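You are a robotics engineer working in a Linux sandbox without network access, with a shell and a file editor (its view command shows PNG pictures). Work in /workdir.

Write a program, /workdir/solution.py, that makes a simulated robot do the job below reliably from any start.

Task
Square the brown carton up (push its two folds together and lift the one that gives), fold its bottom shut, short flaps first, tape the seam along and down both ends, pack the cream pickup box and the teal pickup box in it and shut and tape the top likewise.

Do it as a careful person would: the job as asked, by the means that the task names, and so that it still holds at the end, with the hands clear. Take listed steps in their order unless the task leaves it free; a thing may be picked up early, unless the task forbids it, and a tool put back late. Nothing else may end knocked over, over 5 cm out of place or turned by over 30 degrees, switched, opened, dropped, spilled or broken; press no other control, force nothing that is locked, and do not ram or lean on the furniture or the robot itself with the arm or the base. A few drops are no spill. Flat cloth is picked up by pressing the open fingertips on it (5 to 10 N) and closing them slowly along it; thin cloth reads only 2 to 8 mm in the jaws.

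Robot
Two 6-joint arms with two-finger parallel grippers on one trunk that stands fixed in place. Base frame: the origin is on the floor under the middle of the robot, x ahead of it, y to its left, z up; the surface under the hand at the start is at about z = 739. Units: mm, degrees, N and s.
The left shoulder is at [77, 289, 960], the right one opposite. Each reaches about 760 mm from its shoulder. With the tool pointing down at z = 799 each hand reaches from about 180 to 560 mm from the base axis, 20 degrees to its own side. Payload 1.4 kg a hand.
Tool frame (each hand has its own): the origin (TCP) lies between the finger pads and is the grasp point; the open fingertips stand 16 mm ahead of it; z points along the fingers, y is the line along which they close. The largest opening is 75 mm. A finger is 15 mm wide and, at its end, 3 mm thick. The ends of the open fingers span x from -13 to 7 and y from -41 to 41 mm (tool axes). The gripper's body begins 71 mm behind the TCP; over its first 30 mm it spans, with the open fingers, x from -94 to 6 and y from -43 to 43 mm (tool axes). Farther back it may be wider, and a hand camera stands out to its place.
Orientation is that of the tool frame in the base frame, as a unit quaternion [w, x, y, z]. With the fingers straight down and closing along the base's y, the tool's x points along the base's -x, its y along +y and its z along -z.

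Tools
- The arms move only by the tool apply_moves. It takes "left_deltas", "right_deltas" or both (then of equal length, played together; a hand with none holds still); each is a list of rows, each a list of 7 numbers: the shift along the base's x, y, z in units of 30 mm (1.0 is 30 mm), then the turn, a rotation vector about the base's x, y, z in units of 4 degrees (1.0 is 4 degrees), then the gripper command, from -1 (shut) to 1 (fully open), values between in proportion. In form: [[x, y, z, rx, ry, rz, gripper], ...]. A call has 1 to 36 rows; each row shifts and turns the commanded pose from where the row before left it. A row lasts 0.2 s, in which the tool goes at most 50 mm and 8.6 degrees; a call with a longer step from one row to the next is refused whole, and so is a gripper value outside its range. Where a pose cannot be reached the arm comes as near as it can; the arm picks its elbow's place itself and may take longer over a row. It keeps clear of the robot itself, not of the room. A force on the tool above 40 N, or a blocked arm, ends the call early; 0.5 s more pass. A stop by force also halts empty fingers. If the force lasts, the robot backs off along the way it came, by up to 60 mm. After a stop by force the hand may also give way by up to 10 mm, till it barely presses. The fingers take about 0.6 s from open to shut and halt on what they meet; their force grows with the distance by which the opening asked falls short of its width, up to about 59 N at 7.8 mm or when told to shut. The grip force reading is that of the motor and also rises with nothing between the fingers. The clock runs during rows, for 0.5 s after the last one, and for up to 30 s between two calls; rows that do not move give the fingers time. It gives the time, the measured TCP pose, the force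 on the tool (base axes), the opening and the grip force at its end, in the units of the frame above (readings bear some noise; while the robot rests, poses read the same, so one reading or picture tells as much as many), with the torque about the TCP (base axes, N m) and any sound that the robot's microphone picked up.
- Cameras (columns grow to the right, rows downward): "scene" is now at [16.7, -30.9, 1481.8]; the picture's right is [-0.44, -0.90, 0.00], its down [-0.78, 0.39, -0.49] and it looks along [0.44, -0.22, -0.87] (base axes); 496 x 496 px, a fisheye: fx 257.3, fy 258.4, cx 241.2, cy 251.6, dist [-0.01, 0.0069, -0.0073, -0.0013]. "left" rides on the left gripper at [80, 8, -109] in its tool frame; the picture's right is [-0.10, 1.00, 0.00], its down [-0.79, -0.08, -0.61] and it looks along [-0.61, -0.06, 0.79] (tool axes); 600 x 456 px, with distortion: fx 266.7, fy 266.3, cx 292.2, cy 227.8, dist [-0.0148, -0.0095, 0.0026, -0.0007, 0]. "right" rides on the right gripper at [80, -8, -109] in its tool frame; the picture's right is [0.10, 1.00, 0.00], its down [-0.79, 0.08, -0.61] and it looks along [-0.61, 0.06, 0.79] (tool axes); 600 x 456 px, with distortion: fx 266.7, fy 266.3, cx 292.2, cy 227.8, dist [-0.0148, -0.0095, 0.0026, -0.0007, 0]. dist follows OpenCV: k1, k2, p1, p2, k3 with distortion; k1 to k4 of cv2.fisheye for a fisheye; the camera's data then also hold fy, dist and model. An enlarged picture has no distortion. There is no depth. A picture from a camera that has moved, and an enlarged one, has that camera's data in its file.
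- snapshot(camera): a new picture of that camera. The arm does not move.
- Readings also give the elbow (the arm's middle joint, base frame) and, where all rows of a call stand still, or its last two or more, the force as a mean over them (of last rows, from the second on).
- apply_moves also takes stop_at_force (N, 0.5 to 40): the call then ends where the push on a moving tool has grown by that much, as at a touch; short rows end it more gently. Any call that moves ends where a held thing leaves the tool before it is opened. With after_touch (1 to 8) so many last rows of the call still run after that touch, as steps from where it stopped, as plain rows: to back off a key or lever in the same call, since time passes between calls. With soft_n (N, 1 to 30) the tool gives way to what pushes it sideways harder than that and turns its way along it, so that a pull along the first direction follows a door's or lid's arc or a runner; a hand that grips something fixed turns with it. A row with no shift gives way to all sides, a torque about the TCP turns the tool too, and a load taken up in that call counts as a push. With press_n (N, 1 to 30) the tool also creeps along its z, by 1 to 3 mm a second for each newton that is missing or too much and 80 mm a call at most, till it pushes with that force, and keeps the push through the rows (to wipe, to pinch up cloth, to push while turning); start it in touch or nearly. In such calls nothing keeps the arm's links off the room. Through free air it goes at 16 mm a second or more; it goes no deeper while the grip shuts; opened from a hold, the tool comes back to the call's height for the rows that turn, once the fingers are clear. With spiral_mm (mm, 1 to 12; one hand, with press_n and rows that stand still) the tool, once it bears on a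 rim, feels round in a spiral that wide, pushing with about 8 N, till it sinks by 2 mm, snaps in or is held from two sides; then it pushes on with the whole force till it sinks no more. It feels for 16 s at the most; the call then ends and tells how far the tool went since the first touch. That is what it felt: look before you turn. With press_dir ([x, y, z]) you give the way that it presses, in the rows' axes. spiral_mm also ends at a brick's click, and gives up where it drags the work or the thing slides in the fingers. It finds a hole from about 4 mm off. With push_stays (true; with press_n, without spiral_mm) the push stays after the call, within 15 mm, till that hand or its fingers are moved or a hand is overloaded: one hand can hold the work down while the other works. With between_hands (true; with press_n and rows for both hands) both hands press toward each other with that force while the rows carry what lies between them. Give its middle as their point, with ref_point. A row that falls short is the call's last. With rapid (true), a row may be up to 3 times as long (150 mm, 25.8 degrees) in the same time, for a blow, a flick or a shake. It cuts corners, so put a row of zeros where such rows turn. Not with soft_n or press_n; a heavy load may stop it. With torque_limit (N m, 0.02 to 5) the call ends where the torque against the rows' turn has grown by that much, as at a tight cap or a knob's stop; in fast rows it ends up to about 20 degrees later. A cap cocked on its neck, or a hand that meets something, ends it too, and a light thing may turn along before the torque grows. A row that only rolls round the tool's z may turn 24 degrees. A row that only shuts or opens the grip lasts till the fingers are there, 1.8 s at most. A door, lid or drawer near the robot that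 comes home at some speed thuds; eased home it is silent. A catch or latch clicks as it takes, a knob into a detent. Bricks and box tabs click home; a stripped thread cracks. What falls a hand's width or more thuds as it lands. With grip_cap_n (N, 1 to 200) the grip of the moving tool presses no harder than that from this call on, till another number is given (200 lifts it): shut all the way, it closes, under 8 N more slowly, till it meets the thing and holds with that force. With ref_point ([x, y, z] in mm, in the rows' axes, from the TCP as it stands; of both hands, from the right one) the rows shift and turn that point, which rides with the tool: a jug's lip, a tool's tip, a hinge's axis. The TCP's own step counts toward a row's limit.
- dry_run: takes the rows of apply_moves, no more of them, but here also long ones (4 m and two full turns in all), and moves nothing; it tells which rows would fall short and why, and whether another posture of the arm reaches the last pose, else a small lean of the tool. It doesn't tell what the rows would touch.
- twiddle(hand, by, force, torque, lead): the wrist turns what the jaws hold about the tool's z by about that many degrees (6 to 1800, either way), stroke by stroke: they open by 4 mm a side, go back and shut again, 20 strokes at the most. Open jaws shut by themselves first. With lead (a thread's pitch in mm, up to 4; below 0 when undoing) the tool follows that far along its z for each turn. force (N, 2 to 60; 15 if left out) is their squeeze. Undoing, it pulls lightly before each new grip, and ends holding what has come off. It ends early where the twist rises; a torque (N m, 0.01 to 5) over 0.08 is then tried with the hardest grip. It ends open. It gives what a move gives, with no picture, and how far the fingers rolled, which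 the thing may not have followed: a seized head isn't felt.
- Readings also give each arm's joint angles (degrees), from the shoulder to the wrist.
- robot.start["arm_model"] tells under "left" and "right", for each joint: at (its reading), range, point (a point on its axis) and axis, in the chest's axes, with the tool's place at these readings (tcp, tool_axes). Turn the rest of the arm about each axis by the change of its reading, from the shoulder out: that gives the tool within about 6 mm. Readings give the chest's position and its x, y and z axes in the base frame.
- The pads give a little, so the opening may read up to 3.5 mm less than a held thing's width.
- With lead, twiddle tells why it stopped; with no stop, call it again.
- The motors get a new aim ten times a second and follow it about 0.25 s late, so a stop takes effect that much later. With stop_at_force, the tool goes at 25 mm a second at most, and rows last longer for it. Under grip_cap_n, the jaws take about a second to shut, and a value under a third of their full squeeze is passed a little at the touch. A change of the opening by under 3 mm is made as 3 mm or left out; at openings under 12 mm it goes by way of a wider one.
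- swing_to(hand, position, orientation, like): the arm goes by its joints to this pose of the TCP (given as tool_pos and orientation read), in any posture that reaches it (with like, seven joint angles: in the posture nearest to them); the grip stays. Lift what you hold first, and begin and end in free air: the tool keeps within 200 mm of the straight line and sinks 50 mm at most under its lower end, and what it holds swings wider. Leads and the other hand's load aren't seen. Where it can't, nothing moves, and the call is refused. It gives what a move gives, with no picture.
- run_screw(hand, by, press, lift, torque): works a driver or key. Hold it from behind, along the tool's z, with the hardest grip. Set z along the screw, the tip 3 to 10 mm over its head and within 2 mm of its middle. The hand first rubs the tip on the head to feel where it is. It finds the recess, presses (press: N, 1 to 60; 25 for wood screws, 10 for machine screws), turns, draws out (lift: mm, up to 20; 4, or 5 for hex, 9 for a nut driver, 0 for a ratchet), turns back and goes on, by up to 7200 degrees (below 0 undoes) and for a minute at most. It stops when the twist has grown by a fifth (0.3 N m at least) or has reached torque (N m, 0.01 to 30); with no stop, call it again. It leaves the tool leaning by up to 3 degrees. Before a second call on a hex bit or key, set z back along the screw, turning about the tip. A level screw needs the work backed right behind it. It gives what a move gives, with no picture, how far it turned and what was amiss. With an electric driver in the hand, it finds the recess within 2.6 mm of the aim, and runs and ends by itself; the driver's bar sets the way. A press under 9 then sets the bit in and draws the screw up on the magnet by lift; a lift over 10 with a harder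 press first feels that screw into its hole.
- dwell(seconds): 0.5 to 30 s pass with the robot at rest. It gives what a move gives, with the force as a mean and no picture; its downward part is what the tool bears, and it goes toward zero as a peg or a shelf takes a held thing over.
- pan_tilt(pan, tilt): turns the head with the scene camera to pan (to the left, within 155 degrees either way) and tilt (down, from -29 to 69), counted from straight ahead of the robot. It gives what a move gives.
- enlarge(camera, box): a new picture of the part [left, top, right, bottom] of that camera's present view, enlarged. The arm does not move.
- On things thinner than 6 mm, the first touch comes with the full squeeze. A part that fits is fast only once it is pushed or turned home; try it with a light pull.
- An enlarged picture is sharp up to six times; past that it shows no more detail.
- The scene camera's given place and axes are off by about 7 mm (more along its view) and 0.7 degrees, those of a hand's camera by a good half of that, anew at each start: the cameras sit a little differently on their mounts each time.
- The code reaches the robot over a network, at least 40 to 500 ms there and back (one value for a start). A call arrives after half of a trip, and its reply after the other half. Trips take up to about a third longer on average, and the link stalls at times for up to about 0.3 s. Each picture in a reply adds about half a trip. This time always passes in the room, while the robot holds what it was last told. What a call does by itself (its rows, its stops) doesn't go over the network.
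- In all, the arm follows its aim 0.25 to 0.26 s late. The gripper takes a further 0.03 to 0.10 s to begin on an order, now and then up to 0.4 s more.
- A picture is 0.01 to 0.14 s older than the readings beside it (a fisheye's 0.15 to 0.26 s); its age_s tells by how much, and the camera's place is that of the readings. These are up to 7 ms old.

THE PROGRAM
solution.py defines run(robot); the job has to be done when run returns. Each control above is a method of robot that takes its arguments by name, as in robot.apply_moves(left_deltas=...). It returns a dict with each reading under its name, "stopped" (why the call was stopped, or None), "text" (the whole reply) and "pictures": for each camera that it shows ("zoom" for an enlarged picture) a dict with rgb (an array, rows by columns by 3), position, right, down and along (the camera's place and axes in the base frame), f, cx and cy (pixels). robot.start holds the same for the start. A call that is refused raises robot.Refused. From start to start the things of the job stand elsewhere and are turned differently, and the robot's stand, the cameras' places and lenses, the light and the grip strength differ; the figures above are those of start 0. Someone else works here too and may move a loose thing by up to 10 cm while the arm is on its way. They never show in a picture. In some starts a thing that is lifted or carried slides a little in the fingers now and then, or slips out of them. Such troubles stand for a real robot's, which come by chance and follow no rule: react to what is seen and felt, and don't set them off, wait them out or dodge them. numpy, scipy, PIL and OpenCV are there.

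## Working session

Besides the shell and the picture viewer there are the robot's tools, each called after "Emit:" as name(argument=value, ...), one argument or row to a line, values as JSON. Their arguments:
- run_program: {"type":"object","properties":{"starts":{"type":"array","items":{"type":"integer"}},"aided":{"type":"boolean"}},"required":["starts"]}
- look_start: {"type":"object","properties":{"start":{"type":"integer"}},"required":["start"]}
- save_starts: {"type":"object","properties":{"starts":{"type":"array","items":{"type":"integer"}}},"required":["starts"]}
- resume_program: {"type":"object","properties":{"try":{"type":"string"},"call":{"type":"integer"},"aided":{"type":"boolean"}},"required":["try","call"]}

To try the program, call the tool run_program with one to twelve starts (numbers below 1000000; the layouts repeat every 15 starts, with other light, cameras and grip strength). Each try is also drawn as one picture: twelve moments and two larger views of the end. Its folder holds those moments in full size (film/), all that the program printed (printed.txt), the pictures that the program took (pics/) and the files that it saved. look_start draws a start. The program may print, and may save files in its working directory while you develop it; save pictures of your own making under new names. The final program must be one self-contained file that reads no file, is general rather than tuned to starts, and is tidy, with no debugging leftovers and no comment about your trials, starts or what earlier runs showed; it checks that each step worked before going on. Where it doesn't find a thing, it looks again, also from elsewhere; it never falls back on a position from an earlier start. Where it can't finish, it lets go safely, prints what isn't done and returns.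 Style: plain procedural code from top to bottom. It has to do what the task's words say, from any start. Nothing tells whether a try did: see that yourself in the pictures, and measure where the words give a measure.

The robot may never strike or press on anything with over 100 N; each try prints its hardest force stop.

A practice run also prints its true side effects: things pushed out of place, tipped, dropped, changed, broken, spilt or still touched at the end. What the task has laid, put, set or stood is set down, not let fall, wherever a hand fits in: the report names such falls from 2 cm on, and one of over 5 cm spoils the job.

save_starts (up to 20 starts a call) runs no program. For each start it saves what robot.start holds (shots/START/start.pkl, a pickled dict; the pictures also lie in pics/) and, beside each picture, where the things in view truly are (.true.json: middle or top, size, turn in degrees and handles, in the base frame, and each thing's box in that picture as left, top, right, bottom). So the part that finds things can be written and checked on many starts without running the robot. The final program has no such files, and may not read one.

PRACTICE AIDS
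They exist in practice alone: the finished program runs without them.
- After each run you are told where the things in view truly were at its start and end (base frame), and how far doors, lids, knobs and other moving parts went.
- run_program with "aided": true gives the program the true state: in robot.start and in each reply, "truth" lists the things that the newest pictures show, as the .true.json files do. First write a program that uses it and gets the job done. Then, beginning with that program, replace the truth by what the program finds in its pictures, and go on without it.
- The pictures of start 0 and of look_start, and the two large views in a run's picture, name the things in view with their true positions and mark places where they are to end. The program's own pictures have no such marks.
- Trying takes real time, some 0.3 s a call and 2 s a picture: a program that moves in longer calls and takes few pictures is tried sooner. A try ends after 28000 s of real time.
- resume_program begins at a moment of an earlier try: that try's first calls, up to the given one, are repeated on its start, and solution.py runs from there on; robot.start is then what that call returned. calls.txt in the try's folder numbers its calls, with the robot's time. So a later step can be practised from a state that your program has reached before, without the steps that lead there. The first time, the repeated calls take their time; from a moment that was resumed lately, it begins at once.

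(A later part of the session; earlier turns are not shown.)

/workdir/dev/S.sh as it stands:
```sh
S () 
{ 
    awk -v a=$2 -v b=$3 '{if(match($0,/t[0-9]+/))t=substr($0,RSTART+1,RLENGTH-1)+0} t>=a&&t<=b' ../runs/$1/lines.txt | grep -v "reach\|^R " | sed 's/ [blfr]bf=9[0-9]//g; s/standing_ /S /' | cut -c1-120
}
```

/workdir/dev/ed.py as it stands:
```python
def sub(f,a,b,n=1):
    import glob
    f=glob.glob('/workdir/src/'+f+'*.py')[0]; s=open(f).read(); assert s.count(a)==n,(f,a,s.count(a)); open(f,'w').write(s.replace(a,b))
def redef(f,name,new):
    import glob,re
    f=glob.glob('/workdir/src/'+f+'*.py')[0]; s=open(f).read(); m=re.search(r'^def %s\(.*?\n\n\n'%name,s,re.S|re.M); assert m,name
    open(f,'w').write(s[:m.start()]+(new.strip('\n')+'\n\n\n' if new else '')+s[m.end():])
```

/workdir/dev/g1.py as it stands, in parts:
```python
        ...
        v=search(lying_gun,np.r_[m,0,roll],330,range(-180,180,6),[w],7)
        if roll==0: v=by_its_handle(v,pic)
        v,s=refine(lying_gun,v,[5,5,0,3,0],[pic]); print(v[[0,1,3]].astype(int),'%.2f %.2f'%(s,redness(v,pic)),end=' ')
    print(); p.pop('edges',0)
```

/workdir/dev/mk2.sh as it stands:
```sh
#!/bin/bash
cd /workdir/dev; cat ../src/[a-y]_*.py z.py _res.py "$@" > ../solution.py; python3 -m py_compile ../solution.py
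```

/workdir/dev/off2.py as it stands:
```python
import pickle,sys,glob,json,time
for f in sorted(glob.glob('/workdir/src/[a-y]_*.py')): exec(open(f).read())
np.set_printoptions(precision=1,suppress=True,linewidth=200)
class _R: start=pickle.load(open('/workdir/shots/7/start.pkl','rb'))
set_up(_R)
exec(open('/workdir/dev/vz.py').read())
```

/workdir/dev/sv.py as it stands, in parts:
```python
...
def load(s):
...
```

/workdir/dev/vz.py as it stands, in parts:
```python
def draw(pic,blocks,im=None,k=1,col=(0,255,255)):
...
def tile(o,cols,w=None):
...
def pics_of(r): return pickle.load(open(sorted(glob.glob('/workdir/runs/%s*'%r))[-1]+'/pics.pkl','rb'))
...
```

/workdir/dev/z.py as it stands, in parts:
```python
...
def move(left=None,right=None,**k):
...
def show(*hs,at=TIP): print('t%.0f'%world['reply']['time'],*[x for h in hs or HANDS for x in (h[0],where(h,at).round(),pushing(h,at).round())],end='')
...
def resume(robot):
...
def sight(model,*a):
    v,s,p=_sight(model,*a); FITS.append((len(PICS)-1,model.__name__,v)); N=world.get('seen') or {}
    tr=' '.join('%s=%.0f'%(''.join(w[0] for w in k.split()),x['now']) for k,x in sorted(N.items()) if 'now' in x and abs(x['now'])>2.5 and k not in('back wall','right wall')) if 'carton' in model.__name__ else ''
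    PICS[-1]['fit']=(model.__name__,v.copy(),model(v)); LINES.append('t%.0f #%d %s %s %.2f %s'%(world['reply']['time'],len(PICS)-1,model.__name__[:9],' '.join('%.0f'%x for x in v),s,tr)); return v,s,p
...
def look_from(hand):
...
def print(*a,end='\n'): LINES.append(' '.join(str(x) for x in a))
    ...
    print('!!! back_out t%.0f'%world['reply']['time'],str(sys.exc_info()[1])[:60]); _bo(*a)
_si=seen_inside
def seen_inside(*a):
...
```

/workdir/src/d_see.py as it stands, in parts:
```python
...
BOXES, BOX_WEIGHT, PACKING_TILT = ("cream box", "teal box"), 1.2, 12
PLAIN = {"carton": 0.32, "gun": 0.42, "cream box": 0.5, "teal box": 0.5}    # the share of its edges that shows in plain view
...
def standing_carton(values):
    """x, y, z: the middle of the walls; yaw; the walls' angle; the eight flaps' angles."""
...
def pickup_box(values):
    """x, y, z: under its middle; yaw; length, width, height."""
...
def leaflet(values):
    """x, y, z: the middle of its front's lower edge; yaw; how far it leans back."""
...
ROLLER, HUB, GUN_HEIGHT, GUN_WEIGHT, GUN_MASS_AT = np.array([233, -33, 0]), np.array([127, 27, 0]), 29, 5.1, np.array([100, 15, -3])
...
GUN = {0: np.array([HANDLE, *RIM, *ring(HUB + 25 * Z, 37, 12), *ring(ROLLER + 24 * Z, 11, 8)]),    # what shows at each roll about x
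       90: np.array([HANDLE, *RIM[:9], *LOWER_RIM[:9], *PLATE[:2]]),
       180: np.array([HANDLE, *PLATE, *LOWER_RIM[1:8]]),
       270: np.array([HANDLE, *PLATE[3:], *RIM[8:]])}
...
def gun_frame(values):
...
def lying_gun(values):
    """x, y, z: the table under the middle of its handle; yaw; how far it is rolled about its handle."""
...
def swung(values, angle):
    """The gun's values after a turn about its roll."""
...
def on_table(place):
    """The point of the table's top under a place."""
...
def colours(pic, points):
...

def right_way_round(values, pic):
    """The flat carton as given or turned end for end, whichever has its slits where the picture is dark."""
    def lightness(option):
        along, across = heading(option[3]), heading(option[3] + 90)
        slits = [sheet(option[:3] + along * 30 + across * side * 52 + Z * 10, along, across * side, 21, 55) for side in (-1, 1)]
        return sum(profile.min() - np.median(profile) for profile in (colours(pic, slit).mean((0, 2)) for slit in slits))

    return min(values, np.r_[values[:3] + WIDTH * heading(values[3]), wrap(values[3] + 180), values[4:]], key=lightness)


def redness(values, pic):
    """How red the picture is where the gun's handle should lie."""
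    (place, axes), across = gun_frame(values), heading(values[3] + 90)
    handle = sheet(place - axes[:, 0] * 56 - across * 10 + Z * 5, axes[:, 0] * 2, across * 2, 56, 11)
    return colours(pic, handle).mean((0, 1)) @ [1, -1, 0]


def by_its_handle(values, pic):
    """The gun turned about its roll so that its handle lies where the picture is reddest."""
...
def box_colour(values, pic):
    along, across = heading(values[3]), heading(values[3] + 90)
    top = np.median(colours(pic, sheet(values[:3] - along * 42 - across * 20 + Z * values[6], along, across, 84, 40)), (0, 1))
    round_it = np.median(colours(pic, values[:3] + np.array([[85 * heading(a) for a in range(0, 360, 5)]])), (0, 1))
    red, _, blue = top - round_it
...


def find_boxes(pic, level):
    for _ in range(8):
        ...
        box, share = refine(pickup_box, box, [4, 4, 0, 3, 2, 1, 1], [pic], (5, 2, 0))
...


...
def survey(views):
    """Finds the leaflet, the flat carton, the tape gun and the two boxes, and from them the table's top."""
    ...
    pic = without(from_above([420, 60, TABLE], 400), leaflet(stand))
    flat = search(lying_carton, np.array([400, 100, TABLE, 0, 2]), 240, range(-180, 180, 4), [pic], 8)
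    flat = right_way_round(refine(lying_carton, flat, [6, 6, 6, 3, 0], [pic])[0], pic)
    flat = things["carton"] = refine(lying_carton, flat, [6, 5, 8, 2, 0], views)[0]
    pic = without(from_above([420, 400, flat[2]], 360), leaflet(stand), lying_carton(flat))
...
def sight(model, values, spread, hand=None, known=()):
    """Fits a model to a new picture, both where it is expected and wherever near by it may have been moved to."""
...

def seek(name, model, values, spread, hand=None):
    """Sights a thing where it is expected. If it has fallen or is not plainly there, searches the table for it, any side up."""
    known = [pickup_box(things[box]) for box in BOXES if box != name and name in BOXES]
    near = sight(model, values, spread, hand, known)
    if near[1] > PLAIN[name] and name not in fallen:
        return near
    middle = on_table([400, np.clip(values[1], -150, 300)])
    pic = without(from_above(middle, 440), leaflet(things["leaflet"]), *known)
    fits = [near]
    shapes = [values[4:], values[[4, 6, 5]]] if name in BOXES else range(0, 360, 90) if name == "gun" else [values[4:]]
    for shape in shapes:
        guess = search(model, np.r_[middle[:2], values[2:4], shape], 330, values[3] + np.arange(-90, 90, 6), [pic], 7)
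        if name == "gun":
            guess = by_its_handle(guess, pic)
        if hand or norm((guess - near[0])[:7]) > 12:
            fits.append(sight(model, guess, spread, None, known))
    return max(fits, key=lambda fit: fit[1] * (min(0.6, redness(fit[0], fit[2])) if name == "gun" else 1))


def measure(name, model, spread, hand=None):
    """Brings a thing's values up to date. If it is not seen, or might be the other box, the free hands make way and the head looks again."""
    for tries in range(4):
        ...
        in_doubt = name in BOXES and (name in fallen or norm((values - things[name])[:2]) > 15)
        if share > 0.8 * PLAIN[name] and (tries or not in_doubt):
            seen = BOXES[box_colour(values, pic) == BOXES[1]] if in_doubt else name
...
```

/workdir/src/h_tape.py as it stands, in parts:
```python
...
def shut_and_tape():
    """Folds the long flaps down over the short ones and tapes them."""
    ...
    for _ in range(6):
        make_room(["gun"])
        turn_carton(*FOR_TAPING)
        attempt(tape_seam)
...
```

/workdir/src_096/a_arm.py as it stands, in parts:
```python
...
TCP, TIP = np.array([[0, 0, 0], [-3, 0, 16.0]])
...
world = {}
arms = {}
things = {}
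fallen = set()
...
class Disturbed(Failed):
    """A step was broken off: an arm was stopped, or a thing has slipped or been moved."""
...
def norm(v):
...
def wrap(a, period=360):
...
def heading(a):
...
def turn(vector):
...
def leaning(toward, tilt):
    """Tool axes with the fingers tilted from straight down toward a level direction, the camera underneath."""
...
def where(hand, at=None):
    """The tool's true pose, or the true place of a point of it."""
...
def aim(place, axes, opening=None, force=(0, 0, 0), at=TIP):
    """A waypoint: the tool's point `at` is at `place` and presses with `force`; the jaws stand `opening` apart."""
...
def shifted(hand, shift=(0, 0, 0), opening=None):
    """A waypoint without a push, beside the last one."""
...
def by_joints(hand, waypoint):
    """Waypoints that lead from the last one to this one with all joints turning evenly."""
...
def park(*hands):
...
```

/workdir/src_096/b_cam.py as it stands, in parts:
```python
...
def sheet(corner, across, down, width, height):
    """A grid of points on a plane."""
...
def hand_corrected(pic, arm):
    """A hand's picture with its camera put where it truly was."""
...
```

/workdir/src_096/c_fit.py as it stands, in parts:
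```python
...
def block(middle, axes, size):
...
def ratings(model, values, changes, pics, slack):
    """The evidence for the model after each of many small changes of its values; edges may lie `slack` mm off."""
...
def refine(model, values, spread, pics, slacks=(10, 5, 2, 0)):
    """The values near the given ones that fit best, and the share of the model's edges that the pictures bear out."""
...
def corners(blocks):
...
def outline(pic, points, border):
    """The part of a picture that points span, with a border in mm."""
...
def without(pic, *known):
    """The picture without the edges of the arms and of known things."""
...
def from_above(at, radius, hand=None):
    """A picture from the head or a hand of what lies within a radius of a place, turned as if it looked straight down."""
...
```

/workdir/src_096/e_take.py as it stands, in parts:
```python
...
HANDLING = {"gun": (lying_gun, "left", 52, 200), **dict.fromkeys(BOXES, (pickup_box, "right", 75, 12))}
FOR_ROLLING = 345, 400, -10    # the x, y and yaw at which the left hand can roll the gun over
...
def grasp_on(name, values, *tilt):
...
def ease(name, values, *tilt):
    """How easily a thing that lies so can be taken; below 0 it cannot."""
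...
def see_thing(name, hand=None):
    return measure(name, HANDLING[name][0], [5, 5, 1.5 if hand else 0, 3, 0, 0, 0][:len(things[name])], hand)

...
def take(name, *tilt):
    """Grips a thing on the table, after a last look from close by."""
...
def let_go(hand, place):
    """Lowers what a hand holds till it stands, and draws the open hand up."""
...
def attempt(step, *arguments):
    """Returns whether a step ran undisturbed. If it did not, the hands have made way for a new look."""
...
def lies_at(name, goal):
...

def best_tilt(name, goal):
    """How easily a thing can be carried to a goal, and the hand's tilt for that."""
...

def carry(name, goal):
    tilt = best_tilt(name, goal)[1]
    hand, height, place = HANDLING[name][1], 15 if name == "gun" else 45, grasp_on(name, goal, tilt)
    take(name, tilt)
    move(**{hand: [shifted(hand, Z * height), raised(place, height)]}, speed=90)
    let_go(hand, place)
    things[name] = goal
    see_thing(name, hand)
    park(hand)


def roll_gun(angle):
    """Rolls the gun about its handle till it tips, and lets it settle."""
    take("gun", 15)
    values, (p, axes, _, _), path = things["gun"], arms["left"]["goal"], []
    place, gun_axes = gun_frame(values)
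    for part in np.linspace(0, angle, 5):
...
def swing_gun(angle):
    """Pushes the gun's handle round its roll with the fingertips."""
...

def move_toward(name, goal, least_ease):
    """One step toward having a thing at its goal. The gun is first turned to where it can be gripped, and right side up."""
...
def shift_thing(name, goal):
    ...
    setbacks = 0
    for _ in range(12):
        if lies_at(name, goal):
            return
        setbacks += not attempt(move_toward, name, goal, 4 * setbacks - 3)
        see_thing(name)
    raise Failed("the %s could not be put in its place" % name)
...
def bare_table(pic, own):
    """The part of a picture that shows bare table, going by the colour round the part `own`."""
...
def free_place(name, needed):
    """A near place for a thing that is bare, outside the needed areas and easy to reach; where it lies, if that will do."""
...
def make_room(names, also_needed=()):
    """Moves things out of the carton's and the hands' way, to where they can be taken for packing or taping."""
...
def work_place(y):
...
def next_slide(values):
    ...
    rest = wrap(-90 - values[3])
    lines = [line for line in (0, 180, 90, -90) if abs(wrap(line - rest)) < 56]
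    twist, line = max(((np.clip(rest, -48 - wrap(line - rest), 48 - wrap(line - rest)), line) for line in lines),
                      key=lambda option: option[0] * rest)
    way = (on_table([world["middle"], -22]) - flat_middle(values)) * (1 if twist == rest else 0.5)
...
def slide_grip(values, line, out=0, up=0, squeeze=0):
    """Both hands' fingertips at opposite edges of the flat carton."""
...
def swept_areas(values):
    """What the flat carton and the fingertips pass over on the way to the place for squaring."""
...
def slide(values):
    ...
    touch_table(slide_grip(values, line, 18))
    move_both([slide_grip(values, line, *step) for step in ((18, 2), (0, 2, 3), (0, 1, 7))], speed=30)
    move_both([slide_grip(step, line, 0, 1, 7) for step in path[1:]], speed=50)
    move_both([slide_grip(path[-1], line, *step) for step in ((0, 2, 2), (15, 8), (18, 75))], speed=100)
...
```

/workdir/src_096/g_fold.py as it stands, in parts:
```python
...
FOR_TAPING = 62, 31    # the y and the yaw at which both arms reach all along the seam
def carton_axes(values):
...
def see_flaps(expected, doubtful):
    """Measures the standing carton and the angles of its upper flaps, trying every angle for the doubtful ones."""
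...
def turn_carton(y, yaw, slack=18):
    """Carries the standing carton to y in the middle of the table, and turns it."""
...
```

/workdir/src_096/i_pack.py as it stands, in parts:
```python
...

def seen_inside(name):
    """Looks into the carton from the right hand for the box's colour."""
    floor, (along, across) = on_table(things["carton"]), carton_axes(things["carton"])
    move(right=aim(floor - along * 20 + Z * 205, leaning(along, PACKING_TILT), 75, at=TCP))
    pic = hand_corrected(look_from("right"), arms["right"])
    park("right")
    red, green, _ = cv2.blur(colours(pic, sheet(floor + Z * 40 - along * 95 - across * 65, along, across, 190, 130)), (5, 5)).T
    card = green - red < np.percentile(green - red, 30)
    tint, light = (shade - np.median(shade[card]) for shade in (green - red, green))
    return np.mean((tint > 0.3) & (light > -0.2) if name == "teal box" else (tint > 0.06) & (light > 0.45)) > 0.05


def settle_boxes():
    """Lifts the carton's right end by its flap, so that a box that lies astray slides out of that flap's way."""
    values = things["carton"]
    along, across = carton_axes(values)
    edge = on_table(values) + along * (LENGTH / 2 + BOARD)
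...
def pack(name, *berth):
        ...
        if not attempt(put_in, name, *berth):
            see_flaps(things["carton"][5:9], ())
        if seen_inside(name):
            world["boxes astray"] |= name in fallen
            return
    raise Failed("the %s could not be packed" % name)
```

View /workdir/m.png

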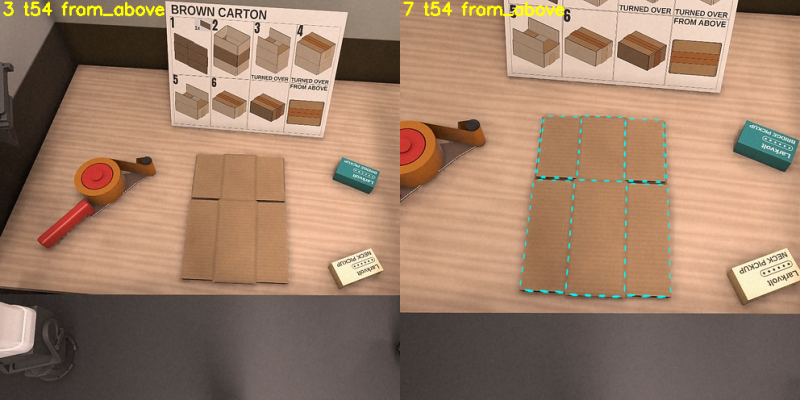

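```bash
cd /workdir/dev; cat > _e.py <<'E'
from ed import *
redef('c','search','''
def search(model, values, reach, yaws, pics, step=6, merit=lambda values, pic: 1):
    """The best place within reach and the best of the yaws, for a model whose values begin with x, y, z and yaw."""
    changes = np.zeros((len(np.arange(-reach, reach, step)) ** 2, len(values)))
    changes[:, :2] = list(itertools.product(np.arange(-reach, reach, step), repeat=2))
    found = []
    for yaw in yaws:
        turned = np.r_[values[:3], yaw, values[4:]]
        evidence, count = ratings(model, turned, changes, pics, 1.6 * step)
        found += [(evidence[i] / count, turned + changes[i]) for i in np.argsort(evidence)[-30:]]
    return max(found, key=lambda pair: pair[0] * merit(pair[1], pics[0]))[1]
''')
redef('d','right_way_round','''
def slit_darkness(values, pic):
    """How dark the picture is where the slits between the flat carton's upper flaps should lie."""
    along, across = heading(values[3]), heading(values[3] + 90)
    slits = [sheet(values[:3] + along * 30 + across * side * 52 + Z * 10, along, across * side * 3, 21, 19) for side in (-1, 1)]
    return min(0.25, *(np.median(profile) - profile.min() for profile in (colours(pic, slit).mean((0, 2)) for slit in slits)))
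''')
redef('d','redness','''
def redness(values, pic):
    """How red the picture is where the gun's handle and its hub should show."""
    (place, axes), across = gun_frame(values), heading(values[3] + 90)
    patches = [sheet(middle - axes[:, 0] * half - across * 8, axes[:, 0] * half / 8, across * 4, 17, 5)
               for middle, half in ((place + Z * 5, 56), (place + axes @ (HUB + 22 * Y) + Z * 25, 18))]
    return min(0.7, colours(pic, np.vstack(patches)).mean((0, 1)) @ [1, -1, 0])
''')
redef('d','by_its_handle','')
sub('d','''range(-180, 180, 4), [pic], 8)
    flat = right_way_round(refine(lying_carton, flat, [6, 6, 6, 3, 0], [pic])[0], pic)
''','''range(-180, 180, 4), [pic], 8, slit_darkness)
    flat = refine(lying_carton, flat, [6, 6, 6, 3, 0], [pic])[0]
''')
sub('d','''range(-180, 180, 4), [pic], 8)
    things["gun"], share = refine(lying_gun, by_its_handle(gun, pic), [6''','''range(-180, 180, 4), [pic], 8, redness)
    things["gun"], share = refine(lying_gun, gun, [6''')
redef('d','seek','''
def seek(name, model, values, spread, hand=None):
    """Sights a thing where it is expected. If it is not plainly there, searches the table for it; if it has fallen, any side up."""
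    known = [pickup_box(things[box]) for box in BOXES if box != name and name in BOXES]
    if name == "gun" and len(things["carton"]) > 5:
        known = [standing_carton(things["carton"])]
    near = sight(model, values, spread, hand, known)
    if near[1] > PLAIN[name] and name not in fallen:
        return near
    middle = on_table([400, np.clip(values[1], -150, 300)])
    pic = without(from_above(middle, 440), leaflet(things["leaflet"]), *known)
    fits, shapes, merit = [near], [values[4:]], MERIT[name]
    if name in fallen:
        shapes = GUN if name == "gun" else [values[4:], values[[4, 6, 5]]]
    for shape in shapes:
        yaws = values[3] + np.arange(-90, 270 if name == "gun" else 90, 6)
        guess = search(model, np.r_[middle[:2], values[2:4], shape], 330, yaws, [pic], 7, merit)
        if hand or norm((guess - near[0])[:7]) > 12:
            fits.append(sight(model, guess, spread, None, known))
    return max(fits, key=lambda fit: fit[1] * merit(fit[0], fit[2]))
''')
sub('d','''def find_boxes(pic, level):''','''def box_likeness(values, pic):
    return 1 if box_colour(values, pic) else 0.6


# Per thing, how well the colours bear out a fit to its edges.
MERIT = {"carton": lambda values, pic: 1, "gun": redness, **dict.fromkeys(BOXES, box_likeness)}


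def find_boxes(pic, level):''')
sub('d','if share > 0.8 * PLAIN[name] and','if share > (0.8 - tries / 15) * PLAIN[name] and')
sub('d','''along * 42 - across * 20 + Z * values[6], along, across, 84, 40)''','''along * 42 - across * 15 + Z * values[6], along * 3, across * 3, 29, 11)''')
sub('e','''[5, 5, 1.5 if hand else 0, 3, 0, 0, 0][:len(things[name])], hand)''','''[5, 5, 1.5 if hand else 0, 3] + ([0] if name == "gun" else [0.4, 0.4, 0]), hand)''')
E
python3 _e.py; python3 lint.py; cat > g2.py <<'E'
exec(open('/workdir/dev/off2.py').read())
for d in sorted(sum([glob.glob('../runs/%s*'%r) for r in sys.argv[1:]],[])):
  r=d[8:]
  try: P=pics_of(r); V,A,W,TR,_=pickle.load(open(d+'/cal.pkl','rb'))
  except Exception: continue
  world.update(W); arms.update(A); it=iter([p for p in P if p['by']=='from_above']); look=lambda at,radius: next(it)
  T=[p for p in P if p['by']=='survey'][0]['truth']
  try: survey(V)
  except Failed as e: print(r,e); continue
  o=[]
  for k,n in (('carton','brown carton'),('gun','gun'),('cream box','cream'),('teal box','teal')):
    g=[v for kk,v in T.items() if n in kk]
    c=things[k][:3] if k!='gun' else things[k][:3]+turn(things[k][3]*Z)@[92,10,0]
    if g: o.append('%s %.0f %.0f'%(k[:2],norm(c[:2]-g[0]['centre'][:2]),wrap(things[k][3]-g[0]['yaw'],180 if 'box' in k else 360)))
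  print(r,*o,sep=' | ')
E
time python3 g2.py 096 094 090; python3 - <<'E'
import re
s=open('g1.py').read().replace('[w],7)','[w],7,redness)').replace("        if roll==0: v=by_its_handle(v,pic)\n","")
open('g1.py','w').write(s)
E
python3 g1.py 096_start29
```

```text
unused set()
shadows frame {'x'}
shadows inverse {'x'}
shadows reading {'y', 'x'}
shadows project {'y', 'x'}
shadows calibrate {'y'}
shadows edge_maps {'y', 'x'}
unused local search {'pic'}
shadows arm_blocks {'y', 'x'}
shadows work_place {'y'}
shadows turn_carton {'y'}
1880 lines; longest 166
090_start12 | ca 8 0 | gu 11 -0 | cr 7 0 | te 7 1
090_start13 | ca 13 -1 | gu 13 0 | cr 11 0 | te 13 -0
090_start14 | ca 14 -0 | gu 15 -0 | cr 10 1 | te 10 -0
090_start2 | ca 9 0 | gu 8 -1 | cr 11 -1 | te 11 -1
090_start3 | gu 15 1 | cr 6 -0 | te 6 -0
090_start6 | ca 10 -1 | gu 12 0 | cr 7 -0 | te 5 1
094_start15 | ca 12 0 | gu 12 1 | cr 6 0 | te 7 1
094_start16 | gu 9 -0 | cr 4 -0 | te 5 0
094_start17 | ca 10 0 | gu 12 -1 | cr 13 -1 | te 13 -1
094_start18 | gu 10 0 | cr 2 -1 | te 2 0
094_start19 | ca 5 -0 | gu 5 1 | cr 6 -0 | te 6 0
094_start20 | ca 8 -1 | gu 8 -0 | cr 7 0 | te 7 -0
094_start22 | ca 11 0 | gu 9 0 | cr 8 1 | te 8 -0
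094_start24 | ca 5 0 | gu 11 0 | cr 7 -0 | te 7 -1
096_start25 | gu 11 0 | cr 2 -1 | te 3 -1
096_start26 | ca 9 -1 | gu 10 -1 | cr 12 -0 | te 13 -1
096_start27 | ca 7 -0 | gu 8 0 | cr 8 1 | te 8 1
096_start28 | ca 12 -1 | gu 10 0 | cr 12 0 | te 12 -0
096_start29 | ca 16 -0 | gu 15 0 | cr 12 1 | te 12 0
096_start34 | ca 9 0 | gu 6 1 | cr 6 0 | te 8 1
096_start36 | ca 8 -1 | gu 15 1 | cr 6 -0 | te 5 1
096_start38 | ca 12 1 | gu 10 0 | cr 10 1 | te 10 -0
096_start29 9 [469.0, 512.0, 759.0] -22.0 0 | [365 533 -22] 0.56 0.70 [358 530 -29] 0.26 0.70 [371 552  -5] 0.24 0.66 [355 525 -23] 0.22 0.62 
096_start29 72 [613.0, 326.0, 759.0] 175.0 0 | [691 335 173] 0.53 0.70 [ 633  327 -154] 0.21 0.70 [ 693  344 -158] 0.27 0.70 [ 677  331 -166] 0.28 0.70 
096_start29 84 [581.0, 275.0, 759.0] 79.0 0 | [110 528   0] 0.15 0.17 [575 502  34] 0.21 0.18 [600 502  25] 0.11 0.19 [599 482  -5] 0.15 0.18 
096_start29 92 [550.0, 383.0, 759.0] 39.0 0 | [477 314  39] 0.58 0.70 [ 611  424 -145] 0.24 0.65 [466 329  55] 0.25 0.61 [480 327  44] 0.21 0.68 
096_start29 113 [468.0, 221.0, 758.0] 135.0 176 | [306 276 -20] 0.22 0.33 [284 270  -6] 0.23 0.23 [507 146 133] 0.40 0.40 [ 479  286 -164] 0.21 0.28 
096_start29 123 [430.0, 268.0, 758.0] -122.0 176 | [370 118  67] 0.27 0.49 [ 503  376 -128] 0.21 0.55 [ 479  344 -119] 0.47 0.70 [ 480  335 -143] 0.21 0.68 
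096_start29 141 [409.0, 282.0, 758.0] -74.0 176 | [389 247  80] 0.16 0.58 [390 237 112] 0.19 0.64 [386 378 -72] 0.48 0.70 [381 378 -90] 0.29 0.70 
real	8m3.307s
user	10m31.840s
sys	0m1.635s
```

```bash
cd /workdir/dev; . S.sh; S 096_start38 0 200 | cut -c1-150 | head -24; python3 fs.py 096_start38 60 130 right | cut -c1-130 | tail -14
```

```text
[742  62 731  -6] [395  70 734 -66] [419 302 733 -10] [ 327 -199  734  -79] [ 463 -233  734   60] [ -6.7  -1.5 736.9] 41
t44 #7 lying_car 396 71 734 -66 2 0.37 
t44 #8 lying_gun 419 301 734 -10 0 0.59 
> t44 carry gun
t92 #10 lying_gun 422 301 731 -10 0 0.55 
t107 #11 lying_gun 503 382 733 -60 0 0.55 
t111 #12 lying_gun 502 383 733 -60 0 0.56 
t111 #13 pickup_bo 463 -233 734 60 96 52 35 0.55 
> t111 carry cream box
t119 #15 pickup_bo 465 -234 733 60 96 52 35 0.64 
t134 #16 pickup_bo 460 -282 734 60 96 52 35 0.62 
t137 #17 pickup_bo 460 -282 734 60 96 52 35 0.57 
t137 #18 pickup_bo 327 -199 735 -79 95 52 34 0.76 
> t137 carry teal box
t146 #20 pickup_bo 328 -200 735 -79 95 52 34 0.80 
  !! t157 right hand : row 16 (row 16: joint 6 at its end (1 is at the shoulder); short by 3.0 mm and 7.0 degrees)
  !! t160 right hand : row 8 (row 8: joint 6 at its end (1 is at the shoulder); short by 4.0 mm and 8.0 degrees)
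  !! t162 right hand : row 9 (row 9: joint 6 at its end (1 is at the shoulder); short by 3.0 mm and 7.0 degrees)
  !! t164 right hand : row 9 (row 9: joint 6 at its end (1 is at the shoulder); short by 4.0 mm and 8.0 degrees)
  !! t167 right hand : row 9 (row 9: joint 6 at its end (1 is at the shoulder); short by 3.0 mm and 7.0 degrees)
  !! t167 heard: thud
  !! t169 right hand : row 9 (row 9: joint 6 at its end (1 is at the shoulder); short by 4.0 mm and 7.0 degrees)
  !! t172 right hand : row 9 (row 9: joint 6 at its end (1 is at the shoulder); short by 3.0 mm and 7.0 degrees)
  !! t174 right hand : row 9 (row 9: joint 6 at its end (1 is at the shoulder); short by 3.0 mm and 7.0 degrees)
t99 tip [ 377. -364. 1016.] off [ 0. -0.  1.] q [-12.   5.  87.  70.   0.  -0.] F [-0. -1. -1.] gap 0 
t102 tip [ 377. -364. 1016.] off [ 0. -0.  1.] q [-12.   5.  87.  70.   0.  -0.] F [-1.  0. -2.] gap 0 
t102 tip [ 377. -364. 1016.] off [ 0. -0.  1.] q [-12.   5.  87.  70.   0.  -0.] F [ 0.  0. -1.] gap 0 
t104 tip [ 377. -364. 1016.] off [ 0. -0.  1.] q [-12.   5.  87.  70.   0.  -0.] F [ 0.  1. -1.] gap 0 
t106 tip [ 377. -364. 1016.] off [ 0. -0.  1.] q [-12.   5.  87.  70.   0.  -0.] F [-0. -0. -1.] gap 0 
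t107 tip [ 377. -364. 1016.] off [ 0. -0.  1.] q [-12.   5.  87.  70.   0.  -0.] F [-0.  1. -0.] gap 0 
t111 tip [ 377. -364. 1016.] off [ 0. -0.  1.] q [-12.   5.  87.  70.   0.  -0.] F [ 0.  1. -2.] gap 0 
t119 tip [ 464. -232.  836.] off [-0. -1.  1.] q [ 13.  41.  78.  60.  -0. -48.] F [-2. -0.  0.] gap 75 
t121 tip [ 466. -234.  764.] off [-0. -2.  1.] q [ 13.  48.  83.  48.  -1. -48.] F [ 0. -0.  0.] gap 75 
t123 tip [ 466. -231.  750.] off [-0. -0.  1.] q [ 13.  49.  84.  46.  -1. -48.] F [2. 0. 0.] gap 75 
t127 tip [ 466. -232.  747.] off [-0. -1. -2.] q [ 13.  49.  84.  45.  -1. -48.] F [1. 0. 0.] gap 50 
t128 tip [ 463. -281.  791.] off [-2. -2. -3.] q [  7.  43.  85.  51.  -1. -54.] F [ 1.  0. -2.] gap 50 
t129 tip [ 465. -282.  762.] off [ 0. -3.  0.] q [  7.  46.  87.  46.  -1. -54.] F [-2. -0. -0.] gap 50 
wall [433. 558. 736.] [0. 1. 0.] gun [502. 383. 733. -60.   0.]
```

```bash
cd /workdir/dev; python3 fs.py 096_start38 144 168 right | cut -c1-130 | tail -14; python3 - <<'E'
exec(open('/workdir/dev/off2.py').read())
L=pickle.load(open('../runs/096_start38/log2.pkl','rb'))
print([ (round(l[0]),l[4]['teal box'][:4].round()) for l in L if 168<l[0]<180][-1])
E
```

```text
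t146 tip [ 325. -197.  834.] off [-2. -1. -2.] q [ 28.  12. 121.  45.  -1. -74.] F [0. 1. 1.] gap 74 
t148 tip [ 325. -198.  763.] off [-2. -1. -1.] q [ 28.  23. 127.  29.  -1. -74.] F [-0.  0.  1.] gap 74 
t150 tip [ 324. -198.  750.] off [-3. -0. -1.] q [ 28.  25. 128.  26.  -1. -74.] F [-0.  0.  1.] gap 74 
t154 tip [ 326. -198.  749.] off [-1. -0. -1.] q [ 28.  25. 128.  25.  -1. -75.] F [-0.  0.  1.] gap 51 
t157 tip [ 310. -274.  796.] off [0. 0. 0.] q [  14.    5.  141.   33.   -1. -118.] F [ 2. -0. -2.] gap 51 
t160 tip [ 292. -311.  785.] off [0. 0. 0.] q [   5.    3.  146.   28.    0. -118.] F [-1.  0. -1.] gap 51 
t162 tip [ 274. -333.  768.] off [0. 0. 0.] q [  -1.    5.  150.   24.    1. -117.] F [-0. -0. -2.] gap 51 
t164 tip [ 261. -347.  758.] off [0. 0. 0.] q [  -5.    7.  152.   22.    1. -118.] F [-2.  0. -1.] gap 51 
t167 tip [ 254. -357.  754.] off [0. 0. 0.] q [  -6.    7.  153.   20.   -1. -117.] F [-1.  2.  1.] gap 75 
wall [433. 558. 736.] [0. 1. 0.] gun [502. 383. 733. -60.   0.]
(178, array([ 328., -200.,  735.,  -79.]))
```

```bash
cd /workdir/dev; cat > _e.py <<'E'
exec(open('/workdir/dev/off2.py').read())
P=pics_of('096_start38'); L=pickle.load(open('../runs/096_start38/log2.pkl','rb')); l=[l for l in L if l[0]<140][-1]; world.update(l[2]); things.update(l[4]); arms.update(l[1])
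look=lambda at,r:P[19]
v=things['teal box']; see_thing=lambda n:v
needed = [block([world["middle"], 43, 0], np.eye(3), (200, 514, 1)), block(work_place(18) - X * 15, np.eye(3), (270, 464, 1))]
g=free_place('teal box',needed+swept_areas(things['carton'])); print(g)
pic=from_above(v[:3],340); b=bare_table(pic,outline(pic,corners(pickup_box(v)),12)); im=draw(pic,pickup_box(g))
tile([im,(im*(0.3+0.7*b[...,None])).astype(np.uint8)],2,450)
E
python3 _e.py
```

```text
[ 327.4 -278.2  735.1  -79.    95.3   51.8   34.4]
```

View /workdir/m.png

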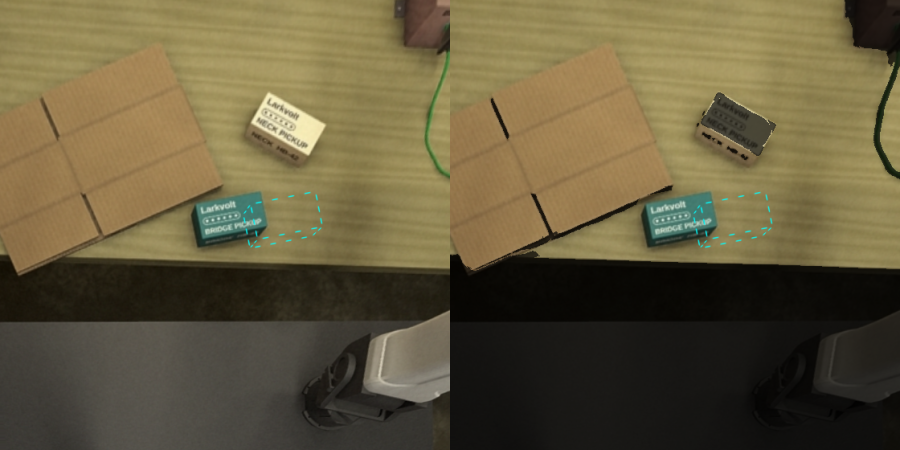

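```bash
cd /workdir/dev; cat > _e.py <<'E'
from ed import *
redef('e','best_tilt','''
def best_tilt(name, *places):
    """How easily a thing can be carried between places, and the hand's tilt for that."""
    tilts = (-15, -5, 28, 40, 15) if name == "gun" else (0, 8, -8, 16, -16, 24, 32, 40)
    return max(((min(10, *(ease(name, place, tilt) for place in places)), tilt) for tilt in tilts), key=lambda option: option[0])
''')
redef('e','carry','''
def carry(name, goal):
    """Carries a thing low and straight to a goal, turning it the way round that the wrist allows."""
    tilt = best_tilt(name, things[name], goal)[1]
    hand, height, place = HANDLING[name][1], 15 if name == "gun" else 45, grasp_on(name, goal, tilt)
    take(name, tilt)
    first, turning = shifted(hand, Z * height), by_joints(hand, place)
    line = np.linspace(first[0], place[0] + Z * height, len(turning) + 1)
    move(**{hand: [first] + [(p, *waypoint[1:]) for p, waypoint in zip(line[1:], turning)]}, speed=90)
    if norm(where(hand)[0] - line[-1]) > 25:
        raise Disturbed("the %s has not got to its place" % name)
    let_go(hand, place)
    things[name] = goal
    see_thing(name, hand)
    park(hand)
''')
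redef('e','move_toward','''
def clearance(values):
    """How far a gun that lies so is from the wall, the leaflet and the carton."""
    points, stand = corners(lying_gun(values)), things["leaflet"]
    ahead, aside, _ = ((points - stand[:3]) @ turn(stand[3] * Z)).T
    return np.min([(world["wall"][0] - points) @ world["wall"][1], np.maximum(-ahead, abs(aside) - 212),
                   norm(points[:, :2] - things["carton"][:2]) - 110])


def way_to_swing(least_ease):
    """The turn about its roll that brings the gun's handle within reach soonest, and past the least."""
    options = []
    for sense in (1, -1):
        cost = 0
        for angle in sense * np.arange(20, 300, 10):
            cost += max(1, 25 - clearance(swung(things["gun"], angle)))
            if best_tilt("gun", swung(things["gun"], angle))[0] > min(least_ease + 3, 9):
                break
        options.append((cost, angle))
    return min(options)[1]


def move_gun_toward(goal, least_ease):
    """One step toward having the gun at a goal: into reach, into the open, right side up or there."""
    values = things["gun"]
    in_the_open = np.r_[on_table(FOR_ROLLING), FOR_ROLLING[2], values[4]]
    if values[4] and lies_at("gun", in_the_open):
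        return roll_gun(76 if values[4] == 180 else 45)
    goal = in_the_open if values[4] else goal
    stops = [swung(in_the_open, goal[3] - in_the_open[3] + share * wrap(values[3] - goal[3])) for share in np.linspace(0, 1, 5)]
    for stop in [goal] + [stop for stop in stops if clearance(stop) > 10 and not lies_at("gun", stop)]:
        if best_tilt("gun", values, stop)[0] >= min(least_ease, best_tilt("gun", stop)[0] - 2):
            return carry("gun", stop)
    return swing_gun(np.clip(way_to_swing(least_ease), -45, 45))
''')
sub('e','''        setbacks += not attempt(move_toward, name, goal, 4 * setbacks - 3)
''','''        setbacks += not (attempt(move_gun_toward, goal, 4 * setbacks - 3) if name == "gun" else attempt(carry, name, goal))
''')
sub('e','for _ in range(12):\n        if lies_at','for _ in range(16):\n        if lies_at')
sub('e','''    lines = [line for line in (0, 180, 90, -90) if abs(wrap(line - rest)) < 56]
    twist, line = max(((np.clip(rest, -48 - wrap(line - rest), 48 - wrap(line - rest)), line) for line in lines),
''','''    lines = [line for line in (0, 180, 90, -90) if abs(wrap(line - rest)) < 57]
    twist, line = max(((np.clip(rest, -42 - wrap(line - rest), 42 - wrap(line - rest)), line) for line in lines),
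''')
sub('e','((18, 2), (0, 2, 3), (0, 1, 7))','((18, 1), (-1, 1), (0, 0, 7))')
sub('e','slide_grip(step, line, 0, 1, 7)','slide_grip(step, line, 0, 0.5, 7)')
redef('i','seen_inside','''
def seen_inside(name):
    """Looks into the carton from the right hand for a box's colour, and notes if that shows where the right flap has to swing."""
    along = heading(things["carton"][3])
    move(right=aim(on_table(things["carton"]) - along * 20 + Z * 205, leaning(along, PACKING_TILT), 75, at=TCP))
    pic = hand_corrected(look_from("right"), arms["right"])
    park("right")
    see_flaps(things["carton"][5:9], ())
    tops, (along, across) = on_table(things["carton"]) + Z * 40, carton_axes(things["carton"])
    red, green, _ = cv2.blur(colours(pic, sheet(tops - along * 95 - across * 65, along, across, 190, 130)), (5, 5)).T
    card = green - red < np.percentile(green - red, 30)
    tint, light = (shade - np.median(shade[card]) for shade in (green - red, green))
    box = (tint > 0.3) & (light > -0.2) if name == "teal box" else (tint > 0.06) & (light > 0.45)
    world["boxes astray"] |= box.mean() > 0.05 and (name in fallen or box[42:52].mean() > 0.06)
    return box.mean() > 0.05
''')
sub('i','''            world["boxes astray"] |= name in fallen
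''','')
sub('j','''        see_flaps(things["carton"][5:9], ())
        if not world["boxes astray"]:
            return
        world["boxes astray"] = not attempt(settle_boxes)
''','''        if world["boxes astray"]:
            world["boxes astray"] = not attempt(settle_boxes)
            see_flaps(things["carton"][5:9], ())
''')
sub('h','''        make_room(["gun"])
''','''        if norm(corners(lying_gun(see_thing("gun")))[:, :2] - things["carton"][:2]).min() < 170:
            turn_carton(FOR_TAPING[0] - 85, FOR_TAPING[1])
        make_room(["gun"])
''')
E
python3 _e.py; python3 lint.py | grep -v shadows; tail -22 z.py; cat f20.py; grep -n "^.*83[0-9]\.\|70[0-4]\." ../runs/096_start29/calls.txt | head -5; cat > _e.py <<'E'
exec(open('/workdir/dev/off2.py').read())
for r in ('096_start34','096_start36','096_start25','096_start28','094_start15','094_start20','094_start22'):
  P=pics_of(r); L=pickle.load(open('../runs/%s/log2.pkl'%r,'rb')); print(r,end=' ')
  for i,p in enumerate(P[:-1]):
    if p['by']=='right' and P[i+1].get('fit',[0])[0]!='pickup_box' or p['by']=='right' and P[i+1]['time']>p['time']+2:
        l=[l for l in L if l[0]<=p['time']][-1]; world.update(l[2]); c=[q for q in P[i:] if q.get('fit',[0])[0]=='standing_carton'][0]['fit'][1]
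        if world['taped ends']!=1 or norm(p['place'][:2]-c[:2])>160: continue
        tops,(along,across)=on_table(c)+Z*40,carton_axes(c)
        red, green, _ = cv2.blur(colours(p, sheet(tops - along * 95 - across * 65, along, across, 190, 130)), (5, 5)).T
        card = green - red < np.percentile(green - red, 30)
        tint, light = (shade - np.median(shade[card]) for shade in (green - red, green))
        for box in ((tint > 0.06) & (light > 0.45),(tint > 0.3) & (light > -0.2)):
            k=np.nonzero(box.mean(1)>.12)[0]; print('%.2f %.2f %s'%(box.mean(),box[42:52].mean(),k[[0,-1]]-95 if len(k) else ''),end=' | ')
  print()
E
python3 _e.py
```

```text
unused set()
unused local search {'pic'}
1911 lines; longest 166
    print('!!! back_out t%.0f'%world['reply']['time'],str(sys.exc_info()[1])[:60]); _bo(*a)
_si=seen_inside
def seen_inside(*a):
    r=_si(*a)
    if not r: print('!!! not seen inside')
    return r
def pushing(hand, at=TIP):
    """The force with which a point of the tool presses on something."""
    q = inverse(hand, *reading(hand))[0]
    p, axes, points, pins = forward(hand, q)
    trust = GIVE / STICTION
    levers = np.cross(pins, p + axes @ at - points) / 1000
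    return np.linalg.lstsq(levers * trust[:, None], (strain(hand) - torques(hand, q, NO_PUSH)[1]) * trust, rcond=None)[0]


_roll=run_roller
def run_roller(stretches,steer):
    n=0
    for s in stretches:
        n+=_roll([s],steer); v=things['carton']; A=turn(v[3]*Z); m=seam_middle(v)
        print('R',s[-1],((where('left',roller_in_hand())-m)@A).round(),'F',(pushing('left',roller_in_hand())@A).round(1),'steer',(steer@A).round(),'holder',((where('right',HEEL)-m)@A).round())
    return n
def main(robot):
    resume(robot); see_flaps(things['carton'][5:9],()); shut_and_tape(); put_gun_back()
324:324 700.6 s apply_moves
325:325 704.5 s apply_moves
326:326 704.6 s enlarge
374:374 832.9 s apply_moves
375:375 836.6 s apply_moves
096_start34 0.14 0.34 [-60  33] | 0.00 0.00  | 0.17 0.40 [-63  34] | 0.00 0.00  | 0.34 0.41 [-65  66] | 0.22 0.00 [-34  69] | 
096_start36 0.20 0.00 [-26  76] | 0.00 0.00  | 0.31 0.00 [-28  75] | 0.22 0.00 [-31  70] | 
096_start25 0.21 0.00 [-30  71] | 0.00 0.00  | 0.26 0.00 [-29  72] | 0.22 0.00 [-26  78] | 
096_start28 0.22 0.00 [-35  67] | 0.00 0.00  | 0.32 0.00 [-36  68] | 0.24 0.00 [-31  77] | 
094_start15 0.22 0.00 [-33  69] | 0.00 0.00  | 0.29 0.00 [-31  69] | 0.21 0.00 [-25  76] | 
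094_start20 0.19 0.00 [-26  73] | 0.00 0.00  | 0.33 0.00 [-27  72] | 0.21 0.00 [-30  71] | 
094_start22 0.22 0.00 [-36  66] | 0.00 0.00  | 0.37 0.00 [-37  65] | 0.22 0.00 [-33  69] | 
```

```bash
cd /workdir/dev; grep -n "_trace(" z.py | cut -c1-300; cat res2.py; python3 - <<'E'
s=open('z.py').read()
s=s.replace("if 'carton' in model.__name__ else ''","if 'carton' in model.__name__ else ' '.join('T %.0f %.0f z%.0f'%(x['yaw'],x['tilt'],x['centre'][2]) for k,x in N.items() if 'gun' in k and 'gun' in model.__name__ and 'tilt' in x)")
open('z.py','w').write(s)
E
cat > f21.py <<'E'
def main(robot):
    resume(robot); fallen.add('gun'); see_flaps([93,93,50,50],(7,8)); shut_and_tape()
E
python3 res2.py 096_start29 325; ./mk2.sh f21.py
```

```text
75:def _trace(n):
82:for _n in 'carry slide part_layers overbend raise_near_end bend_short_flaps trap_short_flap crease_long_flaps hold_shut take_gun see_gun put_gun_down seam_taped turn_over carry_by_end_walls carry_by_flaps put_in roll_gun swing_gun settle_boxes put_gun_back'.split(): _trace(_n)
exec(open('/workdir/dev/off2.py').read())
import os
d=glob.glob('/workdir/runs/%s*'%sys.argv[1])[0]; n=int(sys.argv[2])
t=[float(l.split()[1]) for l in open(d+'/calls.txt') if l.split() and l.split()[0]==str(n)][0]
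if os.path.exists(d+'/log2.pkl'): L=[l for l in pickle.load(open(d+'/log2.pkl','rb')) if l[0]<=t+.11][-1]; L[2].pop('seen',0)
else:
    l=[l for l in pickle.load(open(d+'/log.pkl','rb')) if l[1]['time']<=t+.11][-1]; e=pickle.load(open('/workdir/dev/F.pkl','rb'))['7'][0]; world['reply']=l[1]
    for i,h in enumerate(HANDS):
        arms[h].update(offset=e[12*i:][:6],mount=e[12*i:][6:12],goal=(0,0,float((l[0][h][2]+1)*37.5))); take_stock(h); arms[h]['command']=tuple(l[0][h][:2])
    L=(l[1]['time'],arms,{'head error':e[24:]})
print(d,t,L[0]); open('/workdir/dev/_res.py','w').write('RES=pickle.loads(%r)\n'%pickle.dumps(L))
/workdir/runs/096_start29 704.5 704.5
```

Emit:
resume_program(
  try="096_start29",
  call=325,
  aided=true,
)

```text
start 29: the program ran to its end; ended at 1996 s after 740 calls; force stops 0; side effects: none; picture: runs/097_start29/film.png
truly, at the start (base frame, mm): cream pickup box middle [401.0, -122.0, 747.0], turned 26.0 degrees; brown carton inside top [316.0, 193.0, 804.0], turned -104.0 degrees; teal pickup box middle [493.0, -18.0, 747.0], turned 155.0 degrees; brown carton left bottom flap middle [287.0, 232.0, 738.0], turned to 0.0 degrees (shut 90.0, open 0.0); brown carton left wall middle [362.0, 213.0, 738.0], turned to 2.0 degrees (shut 90.0, open 0.0); brown carton front bottom flap middle [276.0, 204.0, 732.0], turned to 0.0 degrees (shut 90.0, open 0.0); red jack plug middle [517.0, -498.0, 772.0], turned -92.0 degrees; yellow jack plug middle [519.0, -438.0, 772.0], turned -92.0 degrees; green jack plug middle [521.0, -378.0, 772.0], turned -92.0 degrees; brown carton left top flap middle [437.0, 193.0, 738.0], turned to 0.0 degrees (shut 90.0, open 0.0); brown carton front top flap middle [433.0, 163.0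, 732.0], turned to 0.0 degrees (shut 90.0, open 0.0); brown carton back bottom flap middle [241.0, 68.0, 741.0], turned to 0.0 degrees (shut 90.0, open 0.0); brown carton back wall middle [320.0, 48.0, 741.0], turned to 178.0 degrees (shut 90.0, open 0.0); brown carton back top flap middle [399.0, 28.0, 741.0], turned to 0.0 degrees (shut 90.0, open 0.0); brown carton right top flap middle [387.0, -1.0, 734.0], turned to -0.0 degrees (shut 90.0, open 0.0); red tape gun middle [469.0, 512.0, 759.0], turned -22.0 degrees
truly, at the end (base frame, mm): brown carton middle [345.0, 38.0, 847.0], turned -149.0 degrees; cream pickup box middle [489.0, -273.0, 747.0], turned 27.0 degrees; teal pickup box middle [381.0, -282.0, 747.0], turned 155.0 degrees; green jack plug middle [521.0, -378.0, 772.0], turned -92.0 degrees; yellow jack plug middle [519.0, -438.0, 772.0], turned -92.0 degrees; red jack plug middle [517.0, -498.0, 772.0], turned -92.0 degrees; red tape gun middle [439.0, 177.0, 758.0], turned 156.0 degrees; brown carton back bottom flap middle [410.0, -57.0, 914.0], turned to 53.1 degrees (shut 90.0, open 0.0); brown carton back wall middle [425.0, -82.0, 847.0], turned to 87.4 degrees (shut 90.0, open 0.0); brown carton right bottom flap middle [327.0, -55.0, 886.0], turned to 93.9 degrees (shut 90.0, open 0.0); brown carton right wall middle [298.0, -75.0, 847.0], turned to 92.6 degrees (shut 90.0, open 0.0); brown carton front bottom flap middle [359.0, 13.0, 914.0], turned to 53.3 degrees (shut 90.0, open 0.0); brown carton left bottom flap middle [442.0, 11.0, 886.0], turned to 93.4 degrees (shut 90.0, open 0.0); brown carton left wall middle [472.0, 31.0, 847.0], turned to 92.6 degrees (shut 90.0, open 0.0); brown carton back top flap middle [424.0, -81.0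, 765.0], turned to 1.3 degrees (shut 90.0, open 0.0); brown carton right top flap middle [298.0, -75.0, 769.0], turned to -0.0 degrees (shut 90.0, open 0.0)
truly, parts that move: brown carton left bottom flap turns from 90 (shut) to 0 (open) degrees: 0 at the start, 0 to 168.2 on the way, 93.4 at the end; brown carton left wall turns from 90 (shut) to 0 (open) degrees: 2 at the start, 2 to 135 on the way, 92.6 at the end; brown carton front bottom flap turns from 90 (shut) to 0 (open) degrees: 0 at the start, -0.6 to 90.5 on the way, 53.3 at the end; brown carton left top flap turns from 90 (shut) to 0 (open) degrees: 0 at the start, 0 to 0 on the way, 0 at the end; brown carton front top flap turns from 90 (shut) to 0 (open) degrees: 0 at the start, -1.5 to 2.1 on the way, 0.5 at the end; brown carton back bottom flap turns from 90 (shut) to 0 (open) degrees: 0 at the start, -1.2 to 90.5 on the way, 53.1 at the end; brown carton back wall turns from 90 (shut) to 0 (open) degrees: 178 at the start, 45 to 178 on the way, 87.4 at the end; brown carton back top flap turns from 90 (shut) to 0 (open) degrees: 0 at the start, 0 to 8.2 on the way, 1.3 at the end
FAILED the gun could not be put in its place
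```

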